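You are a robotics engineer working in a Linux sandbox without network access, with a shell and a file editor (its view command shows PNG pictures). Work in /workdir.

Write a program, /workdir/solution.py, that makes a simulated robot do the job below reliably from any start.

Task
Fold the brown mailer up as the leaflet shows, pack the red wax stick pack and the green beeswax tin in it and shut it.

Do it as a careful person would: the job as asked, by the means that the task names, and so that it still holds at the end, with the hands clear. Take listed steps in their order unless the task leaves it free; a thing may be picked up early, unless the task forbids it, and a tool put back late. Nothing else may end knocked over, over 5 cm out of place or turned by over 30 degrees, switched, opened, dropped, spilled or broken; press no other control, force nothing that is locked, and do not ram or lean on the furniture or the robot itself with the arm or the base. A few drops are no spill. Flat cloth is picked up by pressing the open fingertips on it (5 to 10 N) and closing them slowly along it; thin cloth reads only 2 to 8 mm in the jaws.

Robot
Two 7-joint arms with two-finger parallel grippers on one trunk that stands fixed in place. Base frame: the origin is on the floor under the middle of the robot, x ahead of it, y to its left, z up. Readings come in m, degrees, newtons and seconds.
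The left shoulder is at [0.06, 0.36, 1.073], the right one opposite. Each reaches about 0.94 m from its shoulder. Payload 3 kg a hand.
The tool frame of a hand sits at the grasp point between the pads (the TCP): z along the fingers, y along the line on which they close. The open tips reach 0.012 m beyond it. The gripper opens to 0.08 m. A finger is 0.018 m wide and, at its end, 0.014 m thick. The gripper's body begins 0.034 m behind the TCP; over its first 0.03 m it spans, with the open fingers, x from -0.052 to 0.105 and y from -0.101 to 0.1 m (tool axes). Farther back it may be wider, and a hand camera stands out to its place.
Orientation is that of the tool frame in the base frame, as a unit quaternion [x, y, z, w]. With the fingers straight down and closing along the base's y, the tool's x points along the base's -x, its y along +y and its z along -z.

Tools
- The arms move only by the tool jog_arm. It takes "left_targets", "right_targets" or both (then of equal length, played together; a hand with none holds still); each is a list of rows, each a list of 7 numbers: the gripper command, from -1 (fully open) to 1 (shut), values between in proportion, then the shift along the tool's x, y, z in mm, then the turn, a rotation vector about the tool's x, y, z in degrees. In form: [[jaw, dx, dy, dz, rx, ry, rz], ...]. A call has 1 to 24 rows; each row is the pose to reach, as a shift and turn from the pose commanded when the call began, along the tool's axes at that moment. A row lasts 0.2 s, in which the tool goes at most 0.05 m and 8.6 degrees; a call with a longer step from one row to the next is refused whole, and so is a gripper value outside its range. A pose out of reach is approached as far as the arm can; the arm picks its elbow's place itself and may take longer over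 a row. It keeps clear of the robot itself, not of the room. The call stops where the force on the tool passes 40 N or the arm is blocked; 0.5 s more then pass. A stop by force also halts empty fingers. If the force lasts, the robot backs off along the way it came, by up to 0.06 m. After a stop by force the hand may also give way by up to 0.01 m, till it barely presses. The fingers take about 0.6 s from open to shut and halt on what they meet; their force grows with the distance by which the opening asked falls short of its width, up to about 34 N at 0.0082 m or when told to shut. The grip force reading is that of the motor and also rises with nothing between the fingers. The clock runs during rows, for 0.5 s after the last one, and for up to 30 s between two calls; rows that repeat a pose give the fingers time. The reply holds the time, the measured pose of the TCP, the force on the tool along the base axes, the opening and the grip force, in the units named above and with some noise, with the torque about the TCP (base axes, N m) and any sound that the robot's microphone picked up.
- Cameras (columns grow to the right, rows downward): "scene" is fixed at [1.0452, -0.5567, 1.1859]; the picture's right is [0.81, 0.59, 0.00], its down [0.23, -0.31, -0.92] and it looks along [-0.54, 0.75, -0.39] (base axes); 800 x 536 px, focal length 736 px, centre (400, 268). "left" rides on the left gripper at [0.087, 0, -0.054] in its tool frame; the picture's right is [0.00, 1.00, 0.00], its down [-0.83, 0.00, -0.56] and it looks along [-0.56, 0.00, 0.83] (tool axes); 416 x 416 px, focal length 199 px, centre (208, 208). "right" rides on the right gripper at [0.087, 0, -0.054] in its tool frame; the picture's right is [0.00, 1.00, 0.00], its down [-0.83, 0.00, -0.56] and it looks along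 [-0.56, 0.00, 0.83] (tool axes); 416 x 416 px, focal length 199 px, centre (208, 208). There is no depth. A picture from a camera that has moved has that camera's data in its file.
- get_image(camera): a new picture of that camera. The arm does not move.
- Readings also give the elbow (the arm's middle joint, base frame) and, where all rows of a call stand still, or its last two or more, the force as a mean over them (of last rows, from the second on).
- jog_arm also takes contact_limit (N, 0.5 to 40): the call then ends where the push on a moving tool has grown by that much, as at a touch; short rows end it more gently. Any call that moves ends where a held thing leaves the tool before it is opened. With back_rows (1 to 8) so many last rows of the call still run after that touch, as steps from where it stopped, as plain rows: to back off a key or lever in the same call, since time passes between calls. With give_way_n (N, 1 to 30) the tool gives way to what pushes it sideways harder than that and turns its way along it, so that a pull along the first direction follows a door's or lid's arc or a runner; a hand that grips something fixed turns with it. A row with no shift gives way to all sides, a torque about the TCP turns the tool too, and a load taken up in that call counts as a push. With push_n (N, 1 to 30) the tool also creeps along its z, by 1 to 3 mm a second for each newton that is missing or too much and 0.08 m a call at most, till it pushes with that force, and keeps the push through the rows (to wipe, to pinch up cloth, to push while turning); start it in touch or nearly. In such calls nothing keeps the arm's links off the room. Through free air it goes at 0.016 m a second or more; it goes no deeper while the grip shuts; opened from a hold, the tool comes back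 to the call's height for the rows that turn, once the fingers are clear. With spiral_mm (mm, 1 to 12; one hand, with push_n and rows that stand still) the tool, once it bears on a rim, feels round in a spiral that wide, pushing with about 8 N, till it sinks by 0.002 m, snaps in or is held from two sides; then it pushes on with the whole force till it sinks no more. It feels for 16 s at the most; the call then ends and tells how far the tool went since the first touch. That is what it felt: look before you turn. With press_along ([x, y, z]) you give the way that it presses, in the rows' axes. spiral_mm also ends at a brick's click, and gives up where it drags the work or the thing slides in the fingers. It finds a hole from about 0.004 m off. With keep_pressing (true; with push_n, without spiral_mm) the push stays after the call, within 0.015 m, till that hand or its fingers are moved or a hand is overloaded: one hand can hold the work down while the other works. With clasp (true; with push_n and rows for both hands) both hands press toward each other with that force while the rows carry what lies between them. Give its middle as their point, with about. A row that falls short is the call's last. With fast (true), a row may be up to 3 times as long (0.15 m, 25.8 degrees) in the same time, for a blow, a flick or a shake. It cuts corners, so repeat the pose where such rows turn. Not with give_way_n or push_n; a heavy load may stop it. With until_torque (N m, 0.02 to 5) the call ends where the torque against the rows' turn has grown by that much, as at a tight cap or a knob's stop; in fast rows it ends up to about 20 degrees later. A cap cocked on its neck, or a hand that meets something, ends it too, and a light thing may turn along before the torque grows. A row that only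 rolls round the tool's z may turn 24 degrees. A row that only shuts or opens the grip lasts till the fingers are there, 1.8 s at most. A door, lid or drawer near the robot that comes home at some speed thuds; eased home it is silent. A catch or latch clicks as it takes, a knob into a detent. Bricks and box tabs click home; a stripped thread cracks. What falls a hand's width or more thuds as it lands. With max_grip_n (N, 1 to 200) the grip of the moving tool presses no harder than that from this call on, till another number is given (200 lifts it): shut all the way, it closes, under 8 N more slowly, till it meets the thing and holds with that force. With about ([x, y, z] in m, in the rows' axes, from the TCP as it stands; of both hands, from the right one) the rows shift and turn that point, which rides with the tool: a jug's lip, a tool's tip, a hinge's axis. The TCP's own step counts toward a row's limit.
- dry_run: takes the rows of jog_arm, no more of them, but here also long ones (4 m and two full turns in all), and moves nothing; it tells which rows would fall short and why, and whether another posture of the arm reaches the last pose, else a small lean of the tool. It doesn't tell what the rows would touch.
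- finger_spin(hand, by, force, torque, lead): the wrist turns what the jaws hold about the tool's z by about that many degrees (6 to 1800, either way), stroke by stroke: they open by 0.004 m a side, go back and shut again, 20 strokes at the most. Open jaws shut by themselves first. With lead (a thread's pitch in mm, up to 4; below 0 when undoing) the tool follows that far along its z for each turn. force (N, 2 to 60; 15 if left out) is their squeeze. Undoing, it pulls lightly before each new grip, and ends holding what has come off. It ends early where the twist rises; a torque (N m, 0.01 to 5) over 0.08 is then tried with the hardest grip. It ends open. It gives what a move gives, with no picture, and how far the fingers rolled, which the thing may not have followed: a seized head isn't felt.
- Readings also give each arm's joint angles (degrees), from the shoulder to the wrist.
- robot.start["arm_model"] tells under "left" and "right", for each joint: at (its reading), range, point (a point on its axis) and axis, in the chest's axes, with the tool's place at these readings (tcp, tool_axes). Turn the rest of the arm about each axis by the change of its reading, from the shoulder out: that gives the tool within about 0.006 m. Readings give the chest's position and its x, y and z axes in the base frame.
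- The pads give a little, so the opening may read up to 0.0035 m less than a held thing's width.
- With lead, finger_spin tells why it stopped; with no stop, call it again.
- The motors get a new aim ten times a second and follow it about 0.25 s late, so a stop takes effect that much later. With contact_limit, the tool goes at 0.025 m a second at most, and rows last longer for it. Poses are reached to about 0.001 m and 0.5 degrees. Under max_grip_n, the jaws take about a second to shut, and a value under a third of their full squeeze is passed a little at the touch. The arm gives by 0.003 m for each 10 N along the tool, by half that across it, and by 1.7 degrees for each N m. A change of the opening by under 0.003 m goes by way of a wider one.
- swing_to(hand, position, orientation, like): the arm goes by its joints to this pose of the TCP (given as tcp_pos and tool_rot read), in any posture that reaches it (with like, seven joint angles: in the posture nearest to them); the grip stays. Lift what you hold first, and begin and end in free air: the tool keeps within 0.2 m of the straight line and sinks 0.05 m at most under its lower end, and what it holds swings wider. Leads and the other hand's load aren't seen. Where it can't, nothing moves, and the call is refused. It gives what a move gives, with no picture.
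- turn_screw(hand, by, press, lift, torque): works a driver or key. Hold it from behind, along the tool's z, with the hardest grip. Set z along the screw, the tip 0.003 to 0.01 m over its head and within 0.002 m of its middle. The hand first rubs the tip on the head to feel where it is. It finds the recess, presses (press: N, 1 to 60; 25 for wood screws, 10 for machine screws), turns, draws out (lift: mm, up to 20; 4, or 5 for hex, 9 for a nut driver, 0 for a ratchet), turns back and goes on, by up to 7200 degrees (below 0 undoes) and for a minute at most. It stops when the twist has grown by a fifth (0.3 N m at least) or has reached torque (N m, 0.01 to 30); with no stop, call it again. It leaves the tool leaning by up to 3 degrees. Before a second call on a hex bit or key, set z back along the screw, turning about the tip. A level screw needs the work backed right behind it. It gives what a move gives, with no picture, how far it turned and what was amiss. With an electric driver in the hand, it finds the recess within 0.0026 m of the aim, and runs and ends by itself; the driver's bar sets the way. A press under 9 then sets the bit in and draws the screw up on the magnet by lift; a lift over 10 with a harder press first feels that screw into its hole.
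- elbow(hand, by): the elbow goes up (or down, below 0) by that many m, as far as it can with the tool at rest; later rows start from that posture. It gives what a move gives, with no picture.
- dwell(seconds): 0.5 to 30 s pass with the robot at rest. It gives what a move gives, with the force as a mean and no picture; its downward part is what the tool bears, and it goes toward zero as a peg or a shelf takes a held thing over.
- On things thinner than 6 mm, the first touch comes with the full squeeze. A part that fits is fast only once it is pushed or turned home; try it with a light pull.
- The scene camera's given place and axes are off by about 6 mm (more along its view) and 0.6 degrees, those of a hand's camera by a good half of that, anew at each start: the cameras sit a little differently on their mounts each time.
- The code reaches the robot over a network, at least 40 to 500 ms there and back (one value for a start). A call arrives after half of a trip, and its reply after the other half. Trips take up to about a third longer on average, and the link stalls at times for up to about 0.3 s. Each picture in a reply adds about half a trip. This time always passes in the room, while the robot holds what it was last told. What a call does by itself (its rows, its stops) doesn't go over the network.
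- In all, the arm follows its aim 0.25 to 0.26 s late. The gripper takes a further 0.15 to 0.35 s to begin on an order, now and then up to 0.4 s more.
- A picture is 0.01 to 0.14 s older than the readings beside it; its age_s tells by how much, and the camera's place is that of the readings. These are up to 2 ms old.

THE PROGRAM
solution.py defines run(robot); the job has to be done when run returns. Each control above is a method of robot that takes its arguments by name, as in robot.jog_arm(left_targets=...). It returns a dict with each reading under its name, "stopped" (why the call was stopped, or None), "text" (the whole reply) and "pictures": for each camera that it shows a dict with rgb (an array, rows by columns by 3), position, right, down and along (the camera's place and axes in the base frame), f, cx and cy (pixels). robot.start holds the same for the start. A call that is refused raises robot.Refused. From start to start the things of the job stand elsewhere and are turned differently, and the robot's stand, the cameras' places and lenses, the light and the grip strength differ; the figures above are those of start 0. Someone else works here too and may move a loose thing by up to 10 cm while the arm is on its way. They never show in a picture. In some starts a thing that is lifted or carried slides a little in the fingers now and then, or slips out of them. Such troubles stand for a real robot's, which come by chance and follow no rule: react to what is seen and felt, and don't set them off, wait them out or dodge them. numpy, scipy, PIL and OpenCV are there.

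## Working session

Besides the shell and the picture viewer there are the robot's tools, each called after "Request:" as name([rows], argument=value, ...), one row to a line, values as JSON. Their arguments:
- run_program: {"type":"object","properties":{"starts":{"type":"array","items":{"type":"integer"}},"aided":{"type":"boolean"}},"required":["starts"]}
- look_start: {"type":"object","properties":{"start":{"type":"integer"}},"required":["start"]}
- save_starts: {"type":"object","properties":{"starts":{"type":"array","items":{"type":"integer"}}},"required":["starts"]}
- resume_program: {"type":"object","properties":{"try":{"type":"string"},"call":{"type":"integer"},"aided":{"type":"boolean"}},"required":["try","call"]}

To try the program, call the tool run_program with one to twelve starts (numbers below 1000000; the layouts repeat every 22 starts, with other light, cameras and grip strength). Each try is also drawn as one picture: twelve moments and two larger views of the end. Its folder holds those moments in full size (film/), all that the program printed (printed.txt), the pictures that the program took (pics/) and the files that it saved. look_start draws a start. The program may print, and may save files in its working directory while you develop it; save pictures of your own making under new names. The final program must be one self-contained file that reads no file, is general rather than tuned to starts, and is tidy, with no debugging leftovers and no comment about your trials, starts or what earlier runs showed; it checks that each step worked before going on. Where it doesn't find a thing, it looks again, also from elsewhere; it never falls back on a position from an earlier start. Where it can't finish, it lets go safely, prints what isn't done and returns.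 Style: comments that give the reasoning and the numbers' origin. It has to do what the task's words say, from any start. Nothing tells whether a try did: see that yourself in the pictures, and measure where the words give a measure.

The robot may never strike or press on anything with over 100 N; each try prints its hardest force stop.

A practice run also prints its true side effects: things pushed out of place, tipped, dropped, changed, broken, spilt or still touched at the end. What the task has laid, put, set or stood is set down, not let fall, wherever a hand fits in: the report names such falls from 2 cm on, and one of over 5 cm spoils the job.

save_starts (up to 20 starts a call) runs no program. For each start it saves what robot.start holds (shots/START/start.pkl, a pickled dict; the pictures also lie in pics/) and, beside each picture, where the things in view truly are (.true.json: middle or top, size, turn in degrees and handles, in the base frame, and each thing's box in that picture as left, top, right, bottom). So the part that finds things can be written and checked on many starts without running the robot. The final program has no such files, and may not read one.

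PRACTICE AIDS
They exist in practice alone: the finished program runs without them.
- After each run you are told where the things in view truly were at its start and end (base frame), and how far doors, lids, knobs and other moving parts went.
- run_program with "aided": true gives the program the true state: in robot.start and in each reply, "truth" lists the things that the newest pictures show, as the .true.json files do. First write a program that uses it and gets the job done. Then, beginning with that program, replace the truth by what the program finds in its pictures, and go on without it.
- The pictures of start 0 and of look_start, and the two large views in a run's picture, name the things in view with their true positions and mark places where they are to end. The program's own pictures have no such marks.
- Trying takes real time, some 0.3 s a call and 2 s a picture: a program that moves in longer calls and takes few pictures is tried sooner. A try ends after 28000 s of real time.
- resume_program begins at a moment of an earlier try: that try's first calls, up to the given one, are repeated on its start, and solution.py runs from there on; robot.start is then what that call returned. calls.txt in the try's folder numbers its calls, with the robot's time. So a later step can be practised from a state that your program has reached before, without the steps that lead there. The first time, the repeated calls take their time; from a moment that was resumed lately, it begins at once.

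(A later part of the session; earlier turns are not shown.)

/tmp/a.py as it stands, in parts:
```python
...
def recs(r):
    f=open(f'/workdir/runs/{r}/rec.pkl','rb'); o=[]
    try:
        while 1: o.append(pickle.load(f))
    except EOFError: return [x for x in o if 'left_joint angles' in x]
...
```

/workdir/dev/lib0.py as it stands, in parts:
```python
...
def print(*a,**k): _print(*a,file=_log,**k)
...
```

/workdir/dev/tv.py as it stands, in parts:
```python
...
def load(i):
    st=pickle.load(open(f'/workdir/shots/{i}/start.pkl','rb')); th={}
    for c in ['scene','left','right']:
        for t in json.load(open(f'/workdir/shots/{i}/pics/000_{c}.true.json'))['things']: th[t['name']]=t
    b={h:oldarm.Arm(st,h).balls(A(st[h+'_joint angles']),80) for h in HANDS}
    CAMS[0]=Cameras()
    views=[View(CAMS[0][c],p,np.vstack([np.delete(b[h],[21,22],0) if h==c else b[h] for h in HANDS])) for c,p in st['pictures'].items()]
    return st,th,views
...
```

Request:
run_program(starts=[22,33,35,39])

```text
start 22: the program ran to its end; ended at 994 s after 559 calls; force stops 2, the hardest at 40 N; side effects: none; picture: runs/085_start22/film.png
truly, at the start (base frame, m): brown mailer middle [0.61, -0.049, 0.741], turned -45.0 degrees; red wax stick pack middle [0.448, 0.198, 0.748], turned 38.0 degrees; brown mailer inside top [0.613, -0.046, 0.743], turned -45.0 degrees; green beeswax tin middle [0.338, 0.104, 0.749], turned 146.0 degrees; brown mailer right front ear middle [0.629, -0.182, 0.741], turned to -0.0 degrees (shut 90.0, open 0.0); brown mailer right wall top middle [0.718, -0.157, 0.741], turned to -0.0 degrees (shut 90.0, open 0.0); brown mailer right inner wall middle [0.741, -0.181, 0.741], turned to -0.0 degrees (shut 90.0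, open 0.0); brown mailer right outer wall middle [0.694, -0.133, 0.741], turned to -0.0 degrees (shut 90.0, open 0.0); brown mailer front wall middle [0.552, -0.107, 0.741], turned to 0.0 degrees (shut 90.0, open 0.0); brown mailer right back ear middle [0.743, -0.068, 0.741], turned to 0.0 degrees (shut 90.0, open 0.0); mailer leaflet middle [0.804, 0.27, 0.887], turned -43.0 degrees; brown mailer back wall middle [0.668, 0.009, 0.741], turned to -0.0 degrees (shut 90.0, open 0.0); brown mailer left lid wing middle [0.655, 0.136, 0.741], turned to 0.0 degrees (shut 90.0, open 0.0); brown mailer left inner wall middle [0.479, 0.083, 0.741], turned to -0.0 degrees (shut 90.0, open 0.0); brown mailer left back ear middle [0.591, 0.084, 0.741], turned to 0.0 degrees (shut 90.0, open 0.0); brown mailer left front ear middle [0.477, -0.03, 0.741], turned to -0.0 degrees (shut 90.0, open 0.0)
truly, at the end (base frame, m): brown mailer middle [0.589, -0.044, 0.741], turned -81.0 degrees; brown mailer right wall top middle [0.602, -0.128, 0.803], turned to 85.1 degrees (shut 90.0, open 0.0); brown mailer right outer wall middle [0.602, -0.132, 0.772], turned to 89.6 degrees (shut 90.0, open 0.0); brown mailer right inner wall middle [0.601, -0.125, 0.773], turned to 94.2 degrees (shut 90.0, open 0.0); brown mailer front wall middle [0.537, -0.052, 0.772], turned to 89.4 degrees (shut 90.0, open 0.0); brown mailer left wall top middle [0.575, 0.04, 0.802], turned to 91.6 degrees (shut 90.0, open 0.0); brown mailer lid middle [0.589, -0.044, 0.8], turned to 91.7 degrees (shut 90.0, open 0.0); brown mailer left outer wall middle [0.575, 0.043, 0.772], turned to 89.5 degrees (shut 90.0, open 0.0); brown mailer left inner wall middle [0.576, 0.036, 0.773], turned to 87.7 degrees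 (shut 90.0, open 0.0); brown mailer left lid wing middle [0.579, 0.029, 0.778], turned to 99.3 degrees (shut 90.0, open 0.0); mailer leaflet middle [0.804, 0.27, 0.887], turned -43.0 degrees
truly, parts that move: brown mailer right front ear turns from 90 (shut) to 0 (open) degrees: -0 at the start, -27.7 to 158.7 on the way, 89.4 at the end; brown mailer right wall top turns from 90 (shut) to 0 (open) degrees: -0 at the start, -0.9 to 91 on the way, 85.1 at the end; brown mailer right inner wall turns from 90 (shut) to 0 (open) degrees: -0 at the start, -0 to 137.3 on the way, 94.2 at the end; brown mailer right outer wall turns from 90 (shut) to 0 (open) degrees: -0 at the start, -0.1 to 90.5 on the way, 89.6 at the end; brown mailer front wall turns from 90 (shut) to 0 (open) degrees: 0 at the start, 0 to 148.1 on the way, 89.4 at the end; brown mailer right back ear turns from 90 (shut) to 0 (open) degrees: 0 at the start, -29.4 to 159.3 on the way, 89.4 at the end; brown mailer back wall turns from 90 (shut) to 0 (open) degrees: -0 at the start, -0 to 148.7 on the way, 91 at the end; brown mailer left lid wing turns from 90 (shut) to 0 (open) degrees: 0 at the start, 0 to 167.2 on the way, 99.3 at the end

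start 33: the program ran to its end; ended at 1649 s after 806 calls; force stops 1, the hardest at 40 N; side effects: none; picture: runs/085_start33/film.png
truly, at the start (base frame, m): brown mailer middle [0.447, -0.115, 0.741], turned -70.0 degrees; red wax stick pack middle [0.667, 0.137, 0.748], turned -8.0 degrees; brown mailer inside top [0.451, -0.114, 0.743], turned -70.0 degrees; green beeswax tin middle [0.547, 0.131, 0.749], turned 98.0 degrees; brown mailer right inner wall middle [0.51, -0.29, 0.741], turned to -0.0 degrees (shut 90.0, open 0.0); brown mailer right wall top middle [0.499, -0.259, 0.741], turned to -0.0 degrees (shut 90.0, open 0.0); brown mailer right outer wall middle [0.488, -0.227, 0.741], turned to -0.0 degrees (shut 90.0, open 0.0); brown mailer right back ear middle [0.56, -0.189, 0.741], turned to 0.0 degrees (shut 90.0, open 0.0); brown mailer right front ear middle [0.408, -0.243, 0.741], turned to -0.0 degrees (shut 90.0, open 0.0); thin shelf board middle [0.645, -0.451, 0.789], turned 0.0 degrees; brown mailer right lid wing middle [0.634, -0.154, 0.741], turned to 0.0 degrees (shut 90.0, open 0.0); brown mailer back wall middle [0.525, -0.087, 0.741], turned to -0.0 degrees (shut 90.0, open 0.0); brown mailer left lid wing middle [0.567, 0.033, 0.741], turned to 0.0 degrees (shut 90.0, open 0.0); thin shelf board middle [0.645, -0.493, 0.789], turned 0.0 degrees; brown mailer left back ear middle [0.487, 0.013, 0.741], turned to 0.0 degrees (shut 90.0, open 0.0); brown mailer front wall middle [0.371, -0.142, 0.741], turned to 0.0 degrees (shut 90.0, open 0.0)
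truly, at the end (base frame, m): brown mailer middle [0.551, 0.028, 0.742], turned -108.0 degrees; red wax stick pack middle [0.668, -0.277, 0.748], turned -44.0 degrees; brown mailer inside top [0.555, 0.027, 0.743], turned -108.0 degrees; green beeswax tin middle [0.787, 0.195, 0.749], turned 98.0 degrees; brown mailer tuck flap middle [0.62, 0.005, 0.928], turned to 0.6 degrees (shut 90.0, open 0.0); brown mailer lid middle [0.612, 0.008, 0.852], turned to -0.1 degrees (shut 90.0, open 0.0); brown mailer right lid wing middle [0.58, -0.086, 0.852], turned to 0.1 degrees (shut 90.0, open 0.0); brown mailer right front ear middle [0.498, -0.044, 0.77], turned to 91.0 degrees (shut 90.0, open 0.0); brown mailer front wall middle [0.503, 0.044, 0.772], turned to 91.2 degrees (shut 90.0, open 0.0); brown mailer left lid wing middle [0.643, 0.102, 0.852], turned to 0.2 degrees (shut 90.0, open 0.0); brown mailer right back ear middle [0.555, -0.079, 0.772], turned to 49.2 degrees (shut 90.0, open 0.0); brown mailer left wall top middle [0.578, 0.109, 0.803], turned to 90.0 degrees (shut 90.0, open 0.0); brown mailer back wall middle [0.603, 0.011, 0.772], turned to 83.6 degrees (shut 90.0, open 0.0); brown mailer right inner wall middle [0.502, -0.12, 0.777], turned to 30.9 degrees (shut 90.0, open 0.0); brown mailer left outer wall middle [0.579, 0.112, 0.772], turned to 89.5 degrees (shut 90.0, open 0.0); brown mailer right outer wall middle [0.514, -0.085, 0.742], turned to -0.0 degrees (shut 90.0, open 0.0)
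truly, parts that move: brown mailer right inner wall turns from 90 (shut) to 0 (open) degrees: -0 at the start, -21.1 to 142.8 on the way, 30.9 at the end; brown mailer right wall top turns from 90 (shut) to 0 (open) degrees: -0 at the start, -1.9 to 123.1 on the way, 53.6 at the end; brown mailer right outer wall turns from 90 (shut) to 0 (open) degrees: -0 at the start, -2.2 to 12.3 on the way, -0 at the end; brown mailer right back ear turns from 90 (shut) to 0 (open) degrees: 0 at the start, -38.2 to 90 on the way, 49.2 at the end; brown mailer right front ear turns from 90 (shut) to 0 (open) degrees: -0 at the start, -29.6 to 160.4 on the way, 91 at the end; brown mailer right lid wing turns from 90 (shut) to 0 (open) degrees: 0 at the start, 0 to 0.2 on the way, 0.1 at the end; brown mailer back wall turns from 90 (shut) to 0 (open) degrees: -0 at the start, -0 to 150.9 on the way, 83.6 at the end; brown mailer left lid wing turns from 90 (shut) to 0 (open) degrees: 0 at the start, 0 to 0.4 on the way, 0.2 at the end
Trouble: stopped in row 8 (left hand): the held thing left the tool; the commanded pose is now the measured one
Trouble: stopped in row 3 (right hand): the force on the tool changed by as much as was asked; the commanded pose now lies on the row's line, as far along as the tool got
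Stopped: the right side wall would not fold. Not done: folding the right side wall, folding the right wing, folding the left wing, folding the lid, packing the wax stick pack, packing the beeswax tin

start 35: the program ran to its end; ended at 387 s after 247 calls; force stops 0; side effects: none; picture: runs/085_start35/film.png
truly, at the start (base frame, m): brown mailer middle [0.432, -0.143, 0.741], turned -73.0 degrees; red wax stick pack middle [0.65, 0.161, 0.748], turned 15.0 degrees; brown mailer inside top [0.436, -0.142, 0.743], turned -73.0 degrees; green beeswax tin middle [0.517, 0.136, 0.749], turned -4.0 degrees; brown mailer right inner wall middle [0.486, -0.321, 0.741], turned to -0.0 degrees (shut 90.0, open 0.0); brown mailer right wall top middle [0.477, -0.29, 0.741], turned to -0.0 degrees (shut 90.0, open 0.0); brown mailer right outer wall middle [0.467, -0.257, 0.741], turned to -0.0 degrees (shut 90.0, open 0.0); brown mailer right back ear middle [0.54, -0.223, 0.741], turned to 0.0 degrees (shut 90.0, open 0.0); thin shelf board middle [0.645, -0.451, 0.789], turned 0.0 degrees; brown mailer right lid wing middle [0.616, -0.191, 0.741], turned to 0.0 degrees (shut 90.0, open 0.0); brown mailer right front ear middle [0.386, -0.27, 0.741], turned to -0.0 degrees (shut 90.0, open 0.0); thin shelf board middle [0.645, -0.493, 0.789], turned 0.0 degrees; brown mailer back wall middle [0.511, -0.119, 0.741], turned to -0.0 degrees (shut 90.0, open 0.0); thin shelf board middle [0.645, -0.535, 0.789], turned 0.0 degrees; brown mailer lid middle [0.587, -0.096, 0.741], turned to -0.0 degrees (shut 90.0, open 0.0); brown mailer front wall middle [0.354, -0.167, 0.741], turned to 0.0 degrees (shut 90.0, open 0.0)
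truly, at the end (base frame, m): brown mailer middle [0.403, -0.22, 0.742], turned -123.0 degrees; red wax stick pack middle [0.488, 0.208, 0.748], turned 1.0 degrees; brown mailer inside top [0.406, -0.222, 0.743], turned -123.0 degrees; green beeswax tin middle [0.792, 0.177, 0.749], turned -3.0 degrees; brown mailer right back ear middle [0.412, -0.354, 0.742], turned to 0.0 degrees (shut 90.0, open 0.0); brown mailer right outer wall middle [0.339, -0.32, 0.742], turned to 0.0 degrees (shut 90.0, open 0.0); brown mailer right wall top middle [0.32, -0.348, 0.742], turned to 0.0 degrees (shut 90.0, open 0.0); brown mailer right lid wing middle [0.486, -0.391, 0.742], turned to 0.0 degrees (shut 90.0, open 0.0); brown mailer back wall middle [0.472, -0.264, 0.742], turned to 0.0 degrees (shut 90.0, open 0.0); brown mailer right inner wall middle [0.302, -0.376, 0.742], turned to -0.0 degrees (shut 90.0, open 0.0); brown mailer lid middle [0.54, -0.308, 0.742], turned to -0.0 degrees (shut 90.0, open 0.0); brown mailer right front ear middle [0.277, -0.266, 0.742], turned to 0.0 degrees (shut 90.0, open 0.0); brown mailer front wall middle [0.334, -0.176, 0.742], turned to -0.0 degrees (shut 90.0, open 0.0); brown mailer tuck flap middle [0.604, -0.349, 0.742], turned to 0.0 degrees (shut 90.0, open 0.0); thin shelf board middle [0.645, -0.451, 0.789], turned 0.0 degrees; brown mailer left back ear middle [0.529, -0.173, 0.742], turned to 0.1 degrees (shut 90.0, open 0.0)
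truly, parts that move: brown mailer right inner wall turns from 90 (shut) to 0 (open) degrees: -0 at the start, -0 to -0 on the way, -0 at the end; brown mailer right wall top turns from 90 (shut) to 0 (open) degrees: -0 at the start, -0 to -0 on the way, 0 at the end; brown mailer right outer wall turns from 90 (shut) to 0 (open) degrees: -0 at the start, -0 to -0 on the way, 0 at the end; brown mailer right back ear turns from 90 (shut) to 0 (open) degrees: 0 at the start, 0 to 0 on the way, 0 at the end; brown mailer right lid wing turns from 90 (shut) to 0 (open) degrees: 0 at the start, 0 to 0 on the way, 0 at the end; brown mailer right front ear turns from 90 (shut) to 0 (open) degrees: -0 at the start, -0 to -0 on the way, 0 at the end; brown mailer back wall turns from 90 (shut) to 0 (open) degrees: -0 at the start, -0 to -0 on the way, 0 at the end; brown mailer lid turns from 90 (shut) to 0 (open) degrees: -0 at the start, -0 to -0 on the way, -0 at the end
Trouble: the mailer is not where it was
Trouble: the mailer is out of reach
Trouble: the mailer is out of reach
Trouble: the mailer is out of reach
Trouble: the mailer is out of reach
Trouble: the mailer is out of reach
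Trouble: the mailer is out of reach
Stopped: there is no room to work on the mailer. Not done: folding the front wall, folding the back wall, folding the right back ear, folding the right front ear, folding the left back ear, folding the left front ear, folding the front and back wall, folding the left side wall, folding the right side wall, folding the right wing, folding the left wing, folding the lid, packing the wax stick pack, packing the beeswax tin

start 39: the program ran to its end; ended at 1233 s after 659 calls; force stops 0; side effects: none; picture: runs/085_start39/film.png
truly, at the start (base frame, m): brown mailer middle [0.672, -0.209, 0.741], turned -32.0 degrees; red wax stick pack middle [0.632, 0.177, 0.748], turned -138.0 degrees; brown mailer inside top [0.675, -0.206, 0.743], turned -32.0 degrees; green beeswax tin middle [0.497, 0.034, 0.749], turned -9.0 degrees; brown mailer front wall middle [0.629, -0.278, 0.741], turned to 0.0 degrees (shut 90.0, open 0.0); brown mailer left front ear middle [0.539, -0.22, 0.741], turned to -0.0 degrees (shut 90.0, open 0.0); brown mailer left outer wall middle [0.572, -0.146, 0.741], turned to -0.0 degrees (shut 90.0, open 0.0); brown mailer left wall top middle [0.543, -0.128, 0.741], turned to -0.0 degrees (shut 90.0, open 0.0); brown mailer right front ear middle [0.721, -0.334, 0.741], turned to -0.0 degrees (shut 90.0, open 0.0); brown mailer left inner wall middle [0.515, -0.11, 0.741], turned to -0.0 degrees (shut 90.0, open 0.0); brown mailer left back ear middle [0.624, -0.084, 0.741], turned to 0.0 degrees (shut 90.0, open 0.0); brown mailer back wall middle [0.716, -0.139, 0.741], turned to -0.0 degrees (shut 90.0, open 0.0); mailer leaflet middle [0.88, 0.133, 0.887], turned -47.0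 degrees; brown mailer right outer wall middle [0.773, -0.272, 0.741], turned to -0.0 degrees (shut 90.0, open 0.0); brown mailer right wall top middle [0.802, -0.29, 0.741], turned to -0.0 degrees (shut 90.0, open 0.0); brown mailer right back ear middle [0.806, -0.198, 0.741], turned to 0.0 degrees (shut 90.0, open 0.0)
truly, at the end (base frame, m): brown mailer middle [0.584, -0.077, 0.741], turned -70.0 degrees; brown mailer right wall top middle [0.614, -0.156, 0.803], turned to 84.7 degrees (shut 90.0, open 0.0); brown mailer right outer wall middle [0.615, -0.16, 0.772], turned to 89.6 degrees (shut 90.0, open 0.0); brown mailer right inner wall middle [0.613, -0.153, 0.773], turned to 94.6 degrees (shut 90.0, open 0.0); brown mailer front wall middle [0.536, -0.095, 0.772], turned to 89.2 degrees (shut 90.0, open 0.0); brown mailer tuck flap middle [0.538, -0.094, 0.771], turned to 88.1 degrees (shut 90.0, open 0.0); brown mailer lid middle [0.585, -0.076, 0.8], turned to 91.4 degrees (shut 90.0, open 0.0); brown mailer left wall top middle [0.555, 0.003, 0.802], turned to 91.3 degrees (shut 90.0, open 0.0); brown mailer left front ear middle [0.527, -0.007, 0.771], turned to 89.5 degrees (shut 90.0, open 0.0); brown mailer back wall middle [0.632, -0.059, 0.772], turned to 91.2 degrees (shut 90.0, open 0.0); brown mailer left lid wing middle [0.56, -0.007, 0.778], turned to 99.7 degrees (shut 90.0, open 0.0); brown mailer left outer wall middle [0.554, 0.007, 0.772], turned to 89.5 degrees (shut 90.0, open 0.0)
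truly, parts that move: brown mailer front wall turns from 90 (shut) to 0 (open) degrees: 0 at the start, 0 to 149 on the way, 89.2 at the end; brown mailer left front ear turns from 90 (shut) to 0 (open) degrees: -0 at the start, -29.3 to 162.8 on the way, 89.5 at the end; brown mailer left outer wall turns from 90 (shut) to 0 (open) degrees: -0 at the start, -0.1 to 90.5 on the way, 89.5 at the end; brown mailer left wall top turns from 90 (shut) to 0 (open) degrees: -0 at the start, -0.9 to 94.1 on the way, 91.3 at the end; brown mailer right front ear turns from 90 (shut) to 0 (open) degrees: -0 at the start, -29.3 to 161 on the way, 89.4 at the end; brown mailer left inner wall turns from 90 (shut) to 0 (open) degrees: -0 at the start, -0 to 138 on the way, 88 at the end; brown mailer left back ear turns from 90 (shut) to 0 (open) degrees: 0 at the start, -45.9 to 157.8 on the way, 89.4 at the end; brown mailer back wall turns from 90 (shut) to 0 (open) degrees: -0 at the start, -0.1 to 152.9 on the way, 91.2 at the end
Trouble: the mailer is out of reach
```

View /workdir/runs/085_start35/film.png

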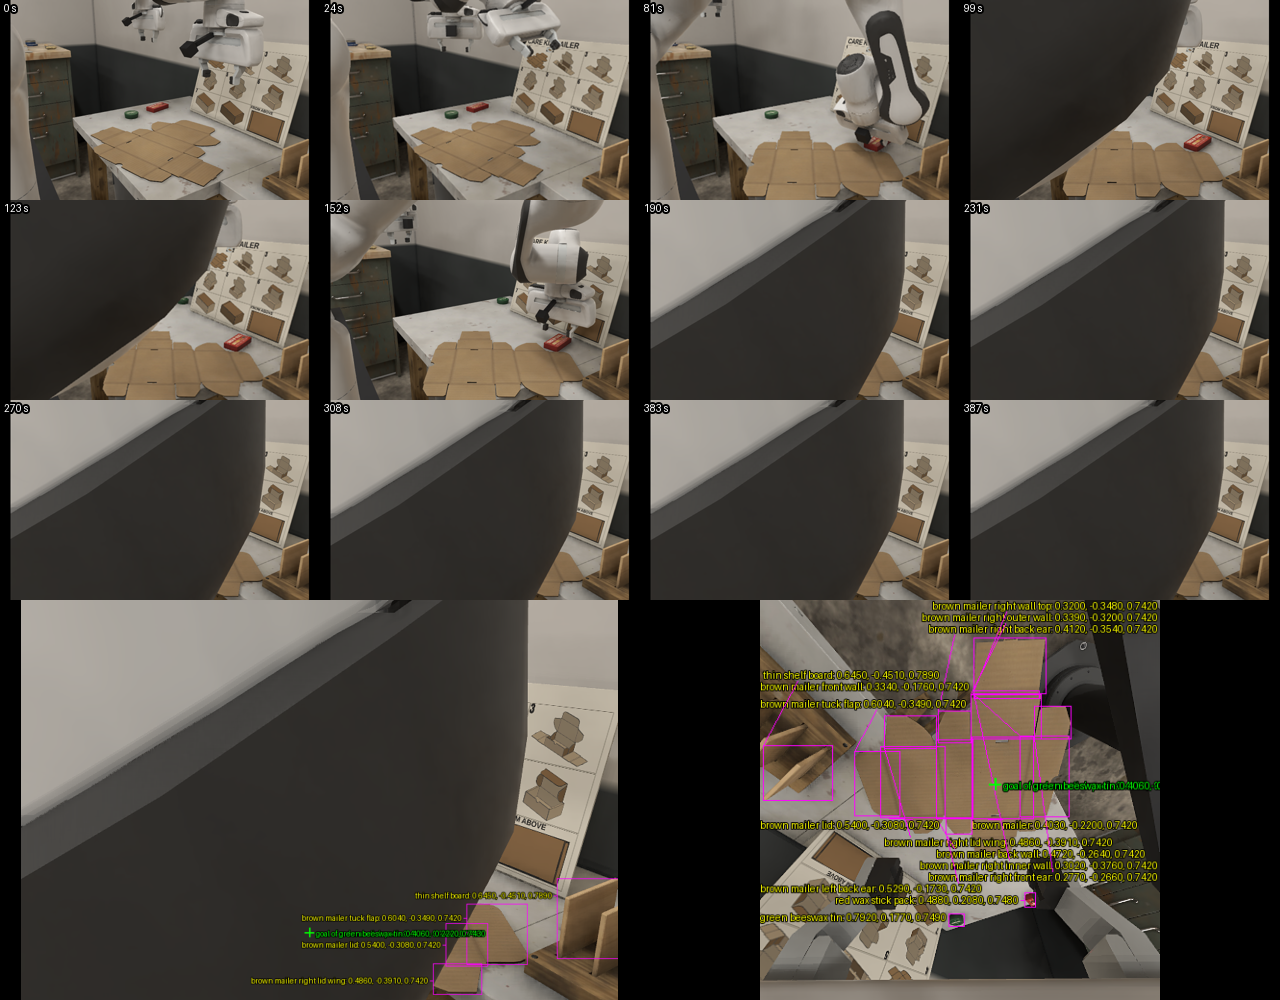

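```bash
cd /workdir; ls runs/085_start35; head -c 1500 runs/085_start35/calls.txt; echo; awk '{print $1,$2,$3,$4,$5}' runs/085_start35/calls.txt | cut -c1-40 | awk '{k=$0; sub(/^[^a-z]*/,"",k); print}' | head -5; grep -v "see " runs/081_start13/log.txt | cut -c1-180 | head -60
```

```text
calls.txt
film
film.png
pics
printed.txt
solution.py
1 11.1 s swing_to
2 13.4 s swing_to
3 16.8 s swing_to
4 17.0 s get_image
5 17.4 s get_image
6 17.7 s get_image
7 20.7 s swing_to
8 24.1 s swing_to
9 26.1 s swing_to
10 28.3 s swing_to
11 28.5 s get_image
12 28.9 s get_image
13 29.2 s get_image
14 62.3 s swing_to
15 66.3 s swing_to
16 66.5 s get_image
17 66.9 s get_image
18 67.3 s get_image
19 69.1 s jog_arm
20 69.3 s get_image
21 69.7 s get_image
22 70.0 s get_image
23 71.4 s jog_arm
24 73.5 s jog_arm
25 76.0 s jog_arm
26 81.3 s jog_arm
27 82.5 s jog_arm
28 84.2 s jog_arm
29 85.5 s jog_arm
30 85.7 s get_image
31 86.1 s get_image
32 86.4 s get_image
33 92.1 s swing_to
34 94.6 s swing_to
35 97.1 s swing_to
36 97.3 s get_image
37 97.7 s get_image
38 98.0 s get_image
39 99.3 s jog_arm
40 99.5 s get_image
41 99.8 s get_image
42 100.1 s get_image
43 101.3 s jog_arm
44 103.4 s jog_arm
45 106.1 s jog_arm
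46 110.0 s jog_arm
47 112.0 s jog_arm
48 113.8 s jog_arm
49 115.2 s jog_arm
50 115.4 s get_image
51 115.9 s get_image
52 116.2 s get_image
53 122.6 s jog_arm
54 128.4 s swing_to
55 131.5 s swing_to
56 133.4 s swing_to
57 134.7 s swing_to
58 136.2 s swing_to
59 137.3 s jog_arm
60 137.5 s get_image
61 137.9 s get_image
62 138.2 s get_image
63 140.8 s get_image
64 141.2 s get_image
65 141.5 s get_image
66 147.9 s swing_to
67 149.6 s swing_to
68 149.7 s get_image
69 150.1 s get_image
70 150.4 s get_image
71 152.3 s jog_arm
72 152.5 s get_image
73 152.8 s get_image
74 153.2 s get_image
75 154.3 s jog_arm
76 156.4 s jog_arm
77 158.7 s jog_
1 11.1 s swing_to 
2 13.4 s swing_to 
3 16.8 s swing_to 
4 17.0 s get_image 
5 17.4 s get_image 
  routes [('left', 117, 0, 0), ('right', 183, 0, 0)]
  routes [('left', 217, 0, 0), ('right', 95, 0, 0)]
   here [ 432. -144.  -73.] [-99]
   spot (515, -15, -50) 0.2 [22]
   here [515. -15. -50.] [25, 21, 32]
   here [515. -15. -50.] [15, -99, 15, -99, 7, 15, -99, 12]
   spot (545, 30, -100) 0.6 [31, 19, 8, 20, 20, 35, 30, 30]
   spot (530, -15, -95) 0.8 [25, 20, -99]
   spot (515, 30, -90) 1.0 [16, 19, 6]
   spot (515, -60, -90) 1.0 [19, 17, -99]
   spot (560, 30, -110) 0.8 [32, 16, 11, 10, 22, 40, 30, 22]
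   spot (500, -15, -85) 1.1 [22, 20, -99]
   here [ 560.   30. -110.] [14, 14, 50]
[13] == set_aside m22 ['left', 0, 0, 12] [ 648.  160. -165.] real 262
  routes [('left', 102, 0, 0), ('right', 171, 0, 0)]
[25] 80s grip 43.4 l(7.4,-0.9,5.6|-0,-0,-0)  box(287,239,92)
[27] 85s grip 43.4 l(-141,-1.4,6.6|0,-0,0)  box(287,239,92)
   aside red now 32 then 13 apart 199 edge 26
[32] == set_aside m29 ['right', 0, 0, 12] [515. 137. -90.] real 340
  routes [('left', 36, 0, 0), ('right', 86, 0, 0)]
[44] 111s grip 52.6 l(-358,-102,370|0,-0,0) r(-0.1,-0.0,6.0|-0,-0,-0)  box(279,-85,17)
[46] 120s grip 52.6 l(-359,-102,370|-0,0,-0) r(393,155,5.7|0,1,1)  box(279,-85,17)
   aside green now 21 then 21 apart 409 edge 80
[51] == slide_blank m29 ['left', (180, 270), 1] [ 432. -144.  -73.] real 402
  routes [('left', 60, 0, 0), ('right', 35, 0, 0)]
[64] 151s slide l(-142,-67,0.8|1,0,0) r(147,63,0.5|-1,1,-0)  box(-1,1,-0)
[65] 155s slide l(-152,-60,2.0|0,0,0) r(129,87,1.6|0,-1,-0)  box(-14,12,2)
[66] 158s slide l(-162,-51,1.2|-1,-1,-0) r(111,112,2.0|1,0,0)  box(-28,29,5)
[67] 162s slide l(-171,-41,1.4|-2,-1,-0) r(92,137,0.9|1,1,-0)  box(-41,45,9)
[68] 166s slide l(-179,-30,0.9|-2,-2,0) r(73,162,0.5|2,2,3)  box(-54,64,12)
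[69] 170s slide l(-187,-21,0.9|-1,-1,-1) r(53,186,2.2|1,1,0) rbe=2 box(-69,80,16)
[70] 173s slide l(-196,-11,1.5|-2,-1,-0) r(33,209,1.9|1,1,-0) rbe=1 box(-83,97,19)
[71] 177s slide l(-202,-0.7,1.4|-0,-1,0) r(13,233,0.5|1,0,-1)  box(-97,114,22)
[76] CHECKPOINT 0
[76] == start_front m27 ['right'] [512. -18. -51.] real 482
  routes [('right', 17, 0, 210), ('left', 23, 70, 0)]
[94] 220s squeeze 6.2 l(1.3,7.6,6.0|-4,4,19) r(-0.3,-120,0.8|1,-10,2)  box(1,1,-0)
  [95] STOP stopped in row 3 (left hand): limit at 40 N 
[98] 228s toggled l(1.5,8.3,5.8|2,6,18) r(-0.1,-109,33|0,-12,4) F=32 box(0,4,-0)
[99] 232s let go l(1.5,8.3,5.8|1,5,18) r(46,-122,9.5|0,0,0) F=18 box(0,4,-0)
[101] 239s 134 l(1.4,8.2,5.8|1,5,19) r(45,-31,32|0,-1,4) F=128 box(0,4,-0)
  routes [('left', 111, 0, 0), ('right', 127, 0, 0)]
[111] 253s after l(-158,154,250|-0,-0,1) r(137,-87,250|0,1,-1) F=68 box(0,4,-0)
NOT DONE the front wall
[111] == start_front m27 ['right'] [514. -17. -51.] real 591
  routes [('left', 115, 0, 0), ('right', 97, 0, 0)]
TROUBLE there was nothing to press on
  routes [('left', 45, 70, 0), ('right', 99, 0, 0)]
[148] 320s after l(-158,148,250|0,-0,-1) r(136,-91,251|-1,0,-0)  box(0,-2,-0)
NOT DONE the front wall
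[148] == start_front m27 ['right'] [512. -18. -51.] real 683
  routes [('left', 115, 0, 0), ('right', 97, 0, 0)]
TROUBLE there was nothing to press on
  routes [('left', 43, 70, 0), ('right', 95, 0, 0)]
[187] 390s after l(-158,151,250|-1,-0,-0) r(137,-89,250|0,-1,-0)  box(0,0,-0)
NOT DONE the front wall
[187] == start_front m27 ['right'] [512. -19. -51.] real 778
  routes [('left', 114, 0, 0), ('right', 96, 0, 0)]
TROUBLE there was nothing to press on
  routes [('left', 37, 0, 0), ('right', 98, 0, 0)]
```

View /workdir/runs/085_start33/film.png

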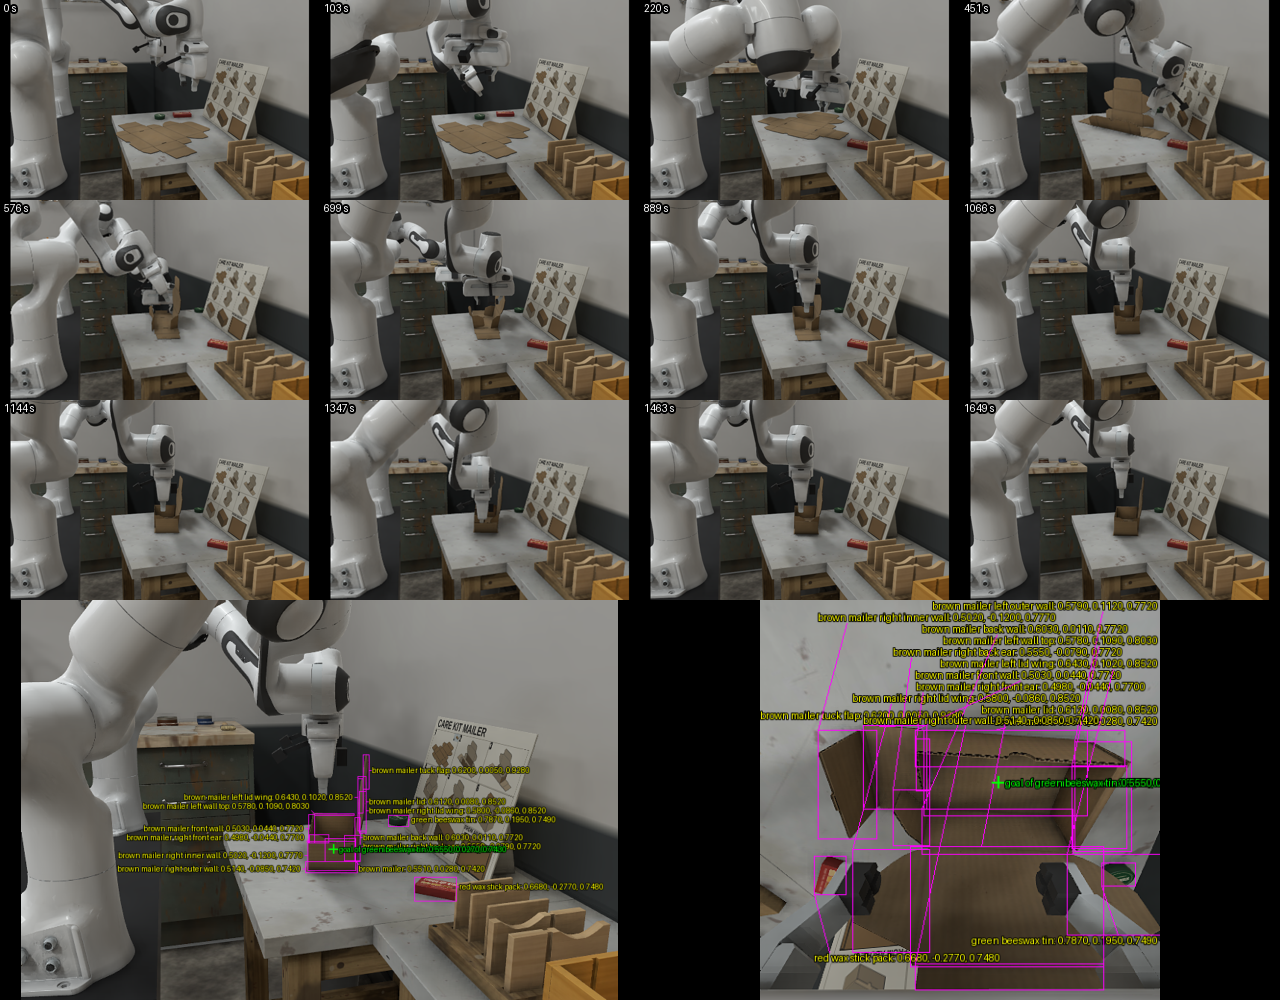

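```bash
cd /workdir; python3 - <<'E'
import pickle,glob,numpy as np,re
# who was moved by someone else: changes of true pose between records with no contact
for d in sorted(glob.glob('runs/07[678]_start*')+glob.glob('runs/081_start*')):
    try: recs=pickle.load(open(d+'/recs.pkl','rb'))
    except Exception as e: continue
    for name in ('brown mailer','red wax stick pack','green beeswax tin'):
        prev=None
        for r in recs:
            t=r['things'].get(name)
            if not t: continue
            if prev is not None:
                dd=np.hypot(*(np.array(t['centre'][:2])-prev[0]['centre'][:2]))*1000; dy=(t['yaw']-prev[0]['yaw']+180)%360-180
                own={'brown mailer':('slide_blank','drag_by_front','drag_by_side','roll_side','start_back','raise_back')}.get(name,('set_aside','pick_up','lay_in'))
                if dd>22 and not (r['step'] in own and r['t']-prev[1]['t']>12) and prev[1]['step'] not in ('pick_up','lay_in') and not r['held']:
                    print(d[5:],name[:5],f"{prev[1]['t']:.0f}-{r['t']:.0f}s",prev[1]['step'],r['step'],f'{dd:.0f}mm {dy:.0f}deg')
            prev=t,r
E
```

```text
077_start0 brown 261-273s drag_by_front drag_by_front 95mm -15deg
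077_start0 brown 623-629s roll_side roll_side 235mm 30deg
077_start0 red w 87-98s set_aside set_aside 83mm 0deg
077_start10 brown 100-112s drag_by_front drag_by_front 78mm 0deg
077_start10 red w 273-285s set_aside set_aside 88mm 4deg
077_start11 brown 239-251s drag_by_front drag_by_front 30mm -5deg
077_start14 brown 312-324s drag_by_front drag_by_front 77mm 35deg
077_start14 brown 702-709s roll_side roll_side 130mm 16deg
077_start15 brown 308-320s drag_by_front drag_by_front 57mm 40deg
077_start15 green 122-133s set_aside set_aside 82mm 4deg
077_start15 green 136-147s set_aside set_aside 135mm 0deg
077_start2 brown 123-133s drag_by_front drag_by_front 86mm -24deg
077_start2 brown 276-287s drag_by_front drag_by_front 97mm -5deg
077_start2 brown 624-630s roll_side roll_side 84mm -29deg
077_start2 green 105-116s set_aside set_aside 56mm 0deg
077_start2 green 645-657s set_aside set_aside 64mm 1deg
077_start2 green 680-691s set_aside set_aside 25mm 0deg
077_start3 brown 130-141s drag_by_front drag_by_front 49mm 3deg
077_start3 brown 272-284s drag_by_front drag_by_front 80mm -25deg
077_start4 brown 764-771s roll_side roll_side 239mm 33deg
077_start7 brown 316-328s drag_by_front drag_by_front 53mm -15deg
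078_start1 brown 207-218s drag_by_front drag_by_front 42mm 1deg
078_start1 green 88-99s set_aside set_aside 26mm 0deg
078_start19 brown 809-820s drag_by_side drag_by_side 40mm 19deg
078_start19 brown 849-860s drag_by_side drag_by_side 36mm -19deg
078_start19 red w 123-135s set_aside set_aside 32mm 30deg
078_start19 red w 809-820s drag_by_side drag_by_side 42mm 20deg
078_start19 red w 849-860s drag_by_side drag_by_side 36mm -19deg
078_start19 green 831-843s set_aside set_aside 33mm 0deg
078_start3 brown 151-163s drag_by_front drag_by_front 42mm 3deg
078_start3 brown 783-795s drag_by_side drag_by_side 43mm 0deg
078_start3 brown 826-838s drag_by_side drag_by_side 53mm 0deg
078_start3 red w 809-821s set_aside set_aside 40mm 1deg
078_start6 brown 148-160s drag_by_front drag_by_front 70mm 9deg
078_start6 green 132-142s set_aside set_aside 26mm 0deg
078_start9 red w 101-113s set_aside set_aside 60mm -30deg
081_start0 green 126-127s set_aside set_aside 87mm -7deg
081_start15 brown 784-795s drag_by_side drag_by_side 39mm 1deg
081_start15 green 139-151s set_aside set_aside 31mm 0deg
081_start17 red w 188-190s set_aside set_aside 87mm -4deg
081_start17 red w 197-209s set_aside set_aside 56mm 1deg
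081_start2 brown 140-151s drag_by_front drag_by_front 85mm -24deg
081_start2 brown 302-313s drag_by_front drag_by_front 66mm -20deg
081_start2 brown 763-774s drag_by_side drag_by_side 48mm -5deg
081_start20 brown 788-799s drag_by_side drag_by_side 63mm -20deg
081_start21 brown 925-936s drag_by_side drag_by_side 68mm -10deg
081_start21 green 789-827s roll_side roll_side 98mm -1deg
```

```bash
cd /workdir; awk '$2>520 && $2<720 {printf "%s:%d%s ", $1,$2,substr($4,1,1)}' runs/085_start33/calls.txt; echo; cat runs/085_start33/printed.txt | head; ls runs/085_start33/film; grep -h -A4 "== fold_ear" runs/078_start*/log.txt runs/081_start*/log.txt | grep -E " 80 l| 165 l" | grep "rbe\|lbe" | cut -c1-150 | head -50
```

```text
243:525d 244:528j 245:530j 246:532j 247:532g 248:533g 249:533g 250:540s 251:542j 252:543j 253:545s 254:546g 255:547g 256:547g 257:551j 258:554j 259:557j 260:558j 261:560j 262:562j 263:568j 264:569j 265:571j 266:573j 267:575j 268:576j 269:577g 270:577g 271:578g 272:583j 273:585s 274:586j 275:589s 276:592s 277:595s 278:598j 279:598g 280:599g 281:600g 282:604s 283:606j 284:608s 285:609g 286:609g 287:610g 288:614j 289:617j 290:620j 291:622j 292:624j 293:628j 294:631j 295:634d 296:637j 297:639j 298:641j 299:642g 300:642g 301:643g 302:647j 303:650s 304:651s 305:653j 306:653g 307:654g 308:654g 309:658j 310:661j 311:663j 312:665j 313:668j 314:673j 315:677j 316:680d 317:682j 318:685j 319:687j 320:687g 321:688g 322:688g 323:693s 324:696s 325:697j 326:699s 327:699g 328:700g 329:700g 330:703j 331:706j 332:709j 333:711j 334:713j 335:717j 
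Trouble: stopped in row 8 (left hand): the held thing left the tool; the commanded pose is now the measured one
Trouble: stopped in row 3 (right hand): the force on the tool changed by as much as was asked; the commanded pose now lies on the row's line, as far along as the tool got
Stopped: the right side wall would not fold. Not done: folding the right side wall, folding the right wing, folding the left wing, folding the lid, packing the wax stick pack, packing the beeswax tin
00_0s.png
01_103s.png
02_220s.png
03_451s.png
04_576s.png
05_699s.png
06_889s.png
07_1066s.png
08_1144s.png
09_1347s.png
10_1463s.png
11_1649s.png
[244] 449s 80 l(-159,0.4,5.8|2,-4,22) r(151,10,19|2,-0,1) rbe=76 box(-1,1,-0)
[246] 454s 165 l(-159,0.5,5.8|1,-4,24) r(99,30,21|1,-1,-0) B=78 rbe=156 box(-1,1,-0)
[286] 525s 80 l(-151,9.8,19|-0,-1,1) r(160,0.5,5.9|1,-5,22) lbe=78 box(-1,2,0)
[219] 430s 80 l(-159,0.1,5.9|-2,0,22) r(150,9.8,19|2,-2,2) rbe=79 box(-0,1,0)
[263] 514s 80 l(-150,10,19|-1,-0,-0) r(159,1.3,6.0|-1,-3,21) lbe=80 box(-0,3,-1)
[265] 519s 165 l(-98,31,20|-1,-0,-0) r(159,1.4,6.0|0,-5,22) lbe=157 box(-0,3,-1)
[219] 408s 80 l(-159,-0.3,5.8|-3,-5,23) r(150,9.8,19|3,-2,1) rbe=79 box(-0,0,0)
[263] 491s 80 l(-151,11,19|-1,-1,2) r(160,1.6,5.8|-0,-4,22) lbe=78 box(-0,2,-0)
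[265] 497s 165 l(-98,31,20|-0,-1,0) r(160,1.8,5.8|1,-5,23) B=79 lbe=158 box(-0,2,-0)
[216] 396s 80 l(-159,0.6,5.8|-3,1,20) r(150,10,20|1,-0,1) rbe=79 box(0,-0,-0)
[218] 401s 165 l(-159,0.6,5.8|-4,0,23) r(98,31,20|0,-1,0) B=79 rbe=159 box(0,-0,-0)
[259] 473s 80 l(-149,11,19|-0,-1,1) r(160,1.5,5.9|0,-5,21) lbe=79 box(1,2,-0)
[210] 397s 80 l(-158,1.4,5.9|-0,-2,25) r(149,9.3,19|2,-1,1) rbe=81 box(1,-1,1)
[212] 403s 165 l(-158,1.4,5.9|-1,-2,25) r(98,30,20|0,-0,-0) B=77 rbe=158 box(1,-0,1)
[254] 481s 80 l(-150,12,19|-0,-1,0) r(160,0.5,5.9|1,-7,23) lbe=77 box(1,-0,0)
[256] 487s 165 l(-98,32,20|-0,-1,-0) r(161,0.6,5.9|0,-5,22) lbe=160 box(1,-0,0)
[216] 469s 80 l(-159,0.1,5.9|0,1,22) r(149,9.2,19|1,-2,2) rbe=79 box(-1,0,1)
[218] 475s 165 l(-159,0.1,5.9|-3,2,22) r(98,30,20|0,-1,0) B=78 rbe=158 box(-1,0,1)
[259] 559s 80 l(-150,11,19|-1,0,0) r(160,1.4,5.8|-2,-5,21) lbe=79 box(-1,2,-0)
[261] 566s 165 l(-99,31,21|-1,-0,-0) r(160,1.5,5.8|-2,-5,21) lbe=156 box(-1,2,-0)
[219] 391s 80 l(-159,0.3,5.7|-2,0,25) r(150,9.3,19|2,-2,2) rbe=77 box(-1,-1,-0)
[221] 397s 165 l(-159,0.3,5.7|-3,-0,27) r(98,31,21|1,-0,-0) B=78 rbe=158 box(-1,0,-0)
[262] 467s 80 l(-149,11,18|-0,1,-1) r(160,1.0,5.7|-0,-5,23) lbe=78 box(1,2,-0)
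[264] 473s 165 l(-98,31,20|-1,-0,-0) r(160,1.1,5.7|-0,-5,22) B=80 lbe=156 box(1,2,-0)
[218] 444s 80 l(-159,0.4,5.6|-2,2,26) r(151,10,20|1,-1,2) rbe=78 box(0,-0,0)
[220] 450s 165 l(-159,0.4,5.6|-2,1,26) r(99,32,19|0,-1,-0) B=77 rbe=160 box(0,-0,0)
[262] 538s 80 l(-148,12,18|-1,-0,-0) r(161,0.9,5.9|1,-5,22) lbe=80 box(1,2,-1)
[264] 544s 165 l(-97,29,20|-0,-1,-0) r(161,1.0,5.9|1,-5,22) B=80 lbe=155 box(1,2,-1)
[233] 443s 80 l(-160,0.1,5.6|-4,-2,25) r(150,9.8,20|1,-0,0) rbe=85 box(1,-1,-0)
[235] 449s 165 l(-160,0.2,5.6|-5,-3,26) r(98,30,21|0,-0,0) B=81 rbe=161 box(1,-1,-0)
[288] 547s 80 l(-149,11,19|-1,-1,2) r(160,0.9,5.8|-3,-5,24) lbe=80 box(-0,1,-1)
[290] 553s 165 l(-98,31,19|-1,-0,-0) r(160,1.0,5.8|-2,-5,23) B=80 lbe=157 box(-0,1,-1)
[229] 397s 80 l(-159,-0.3,5.9|-3,0,23) r(150,9.6,19|1,-3,2) rbe=77 box(-1,0,0)
[231] 402s 165 l(-159,-0.3,5.9|-4,-0,24) r(98,30,20|0,-0,0) B=77 rbe=158 box(-1,0,0)
[273] 474s 80 l(-149,10,18|-1,-1,1) r(160,1.5,5.7|-0,-8,25) lbe=78 box(0,2,-1)
[214] 423s 80 l(-160,0.2,5.7|-2,-0,22) r(150,11,20|2,-0,2) B=83 rbe=79 box(1,0,-0)
[216] 429s 165 l(-160,0.3,5.7|-2,-1,24) r(99,31,20|0,-0,-0) B=78 rbe=159 box(1,0,-0)
[257] 508s 80 l(-150,11,19|-1,1,-0) r(159,0.4,5.7|-1,-3,22) lbe=78 box(1,1,-0)
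[259] 514s 165 l(-99,31,20|-0,-0,-0) r(160,0.5,5.7|-0,-4,22) lbe=156 box(1,1,-0)
[211] 419s 80 l(-159,0.5,5.8|-0,-4,22) r(151,11,19|1,-1,2) rbe=78 box(1,2,1)
[213] 426s 165 l(-159,0.5,5.8|-0,-4,22) r(98,32,20|0,-0,0) B=79 rbe=158 box(1,2,1)
[253] 500s 80 l(-149,10,19|-2,-2,2) r(159,1.2,5.8|0,-6,24) lbe=80 box(0,1,-0)
[255] 506s 165 l(-98,31,19|-1,-0,-0) r(159,1.5,5.7|1,-6,24) lbe=157 box(0,1,-0)
[213] 407s 80 l(-160,0.1,5.9|-2,-1,21) r(148,10,19|1,-0,2) rbe=89 box(1,-0,-0)
[215] 413s 165 l(-160,0.2,5.9|-2,-2,21) r(98,30,21|1,-0,0) B=82 rbe=161 box(1,-0,-0)
[254] 482s 80 l(-150,10,20|-1,-0,-0) r(160,0.4,5.9|2,-3,24) lbe=77 box(2,0,-0)
[256] 488s 165 l(-98,30,20|-1,-1,-0) r(160,0.4,5.9|3,-4,25) B=78 lbe=157 box(2,0,-0)
[202] 384s 80 l(-159,0.6,5.9|-2,-0,23) r(151,10,19|0,-1,1) rbe=79 box(1,0,0)
[204] 390s 165 l(-159,0.6,5.9|-2,0,23) r(98,31,20|0,-1,-0) B=78 rbe=159 box(1,0,0)
[246] 463s 80 l(-149,11,18|-1,1,-0) r(160,0.9,5.9|2,-6,23) lbe=79 box(1,2,-1)
```

```bash
cd /workdir; awk '$2>717 && $2<1010 {printf "%d%s ", $2,substr($4,1,1)}' runs/085_start33/calls.txt; python3 - <<'E'
import cv2,numpy as np,glob
d='runs/085_start33/pics/'
rows=[]
for ns in ((269,270,271),(279,280,281),(299,300,301)):
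    r=[]
    for n in ns:
        f=glob.glob(d+f'{n}_*.png')[0]; im=cv2.imread(f)
        if 'scene' in f: im=im[130:430,280:580]
        im=cv2.resize(im,(440,440),interpolation=cv2.INTER_CUBIC); cv2.putText(im,str(n),(4,20),0,.7,(0,255,255),2); r.append(im)
    rows.append(np.hstack(r))
cv2.imwrite('pics/v.png',np.vstack(rows))
E
```

```text
717j 721j 724d 727j 729j 731j 731g 732g 733g 739s 741j 742s 743g 743g 744g 747j 749j 752j 754j 756j 759j 761j 764j 768j 769j 771j 773j 773g 774g 775g 780s 782j 784j 786s 787j 788g 788g 789g 792j 795j 798j 800j 801j 803j 804j 806j 807j 808j 811j 813j 815j 817j 819j 821j 823j 827j 830j 833j 835j 838j 841j 843j 845j 847j 848j 851j 852j 854j 855j 857j 859j 860j 862j 863j 865j 866j 868j 870j 872j 874j 876j 878j 878g 879g 880g 883j 884s 888s 888g 889g 889g 893j 896j 899j 901j 903j 905j 906j 908j 909j 910j 912j 913j 916j 918j 920j 923j 925j 927j 931j 934j 936j 938j 941j 943j 945j 947j 949j 951j 953j 955j 957j 958j 960j 962j 964j 965j 968j 970j 971j 973j 975j 976j 979j 980j 982j 984j 986j 988j 990j 992j 994j 995j 998j 1000j 1001j 1003j 1005j 1006j 1009j Traceback (most recent call last):
  File "<stdin>", line 7, in <module>
IndexError: list index out of range
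```

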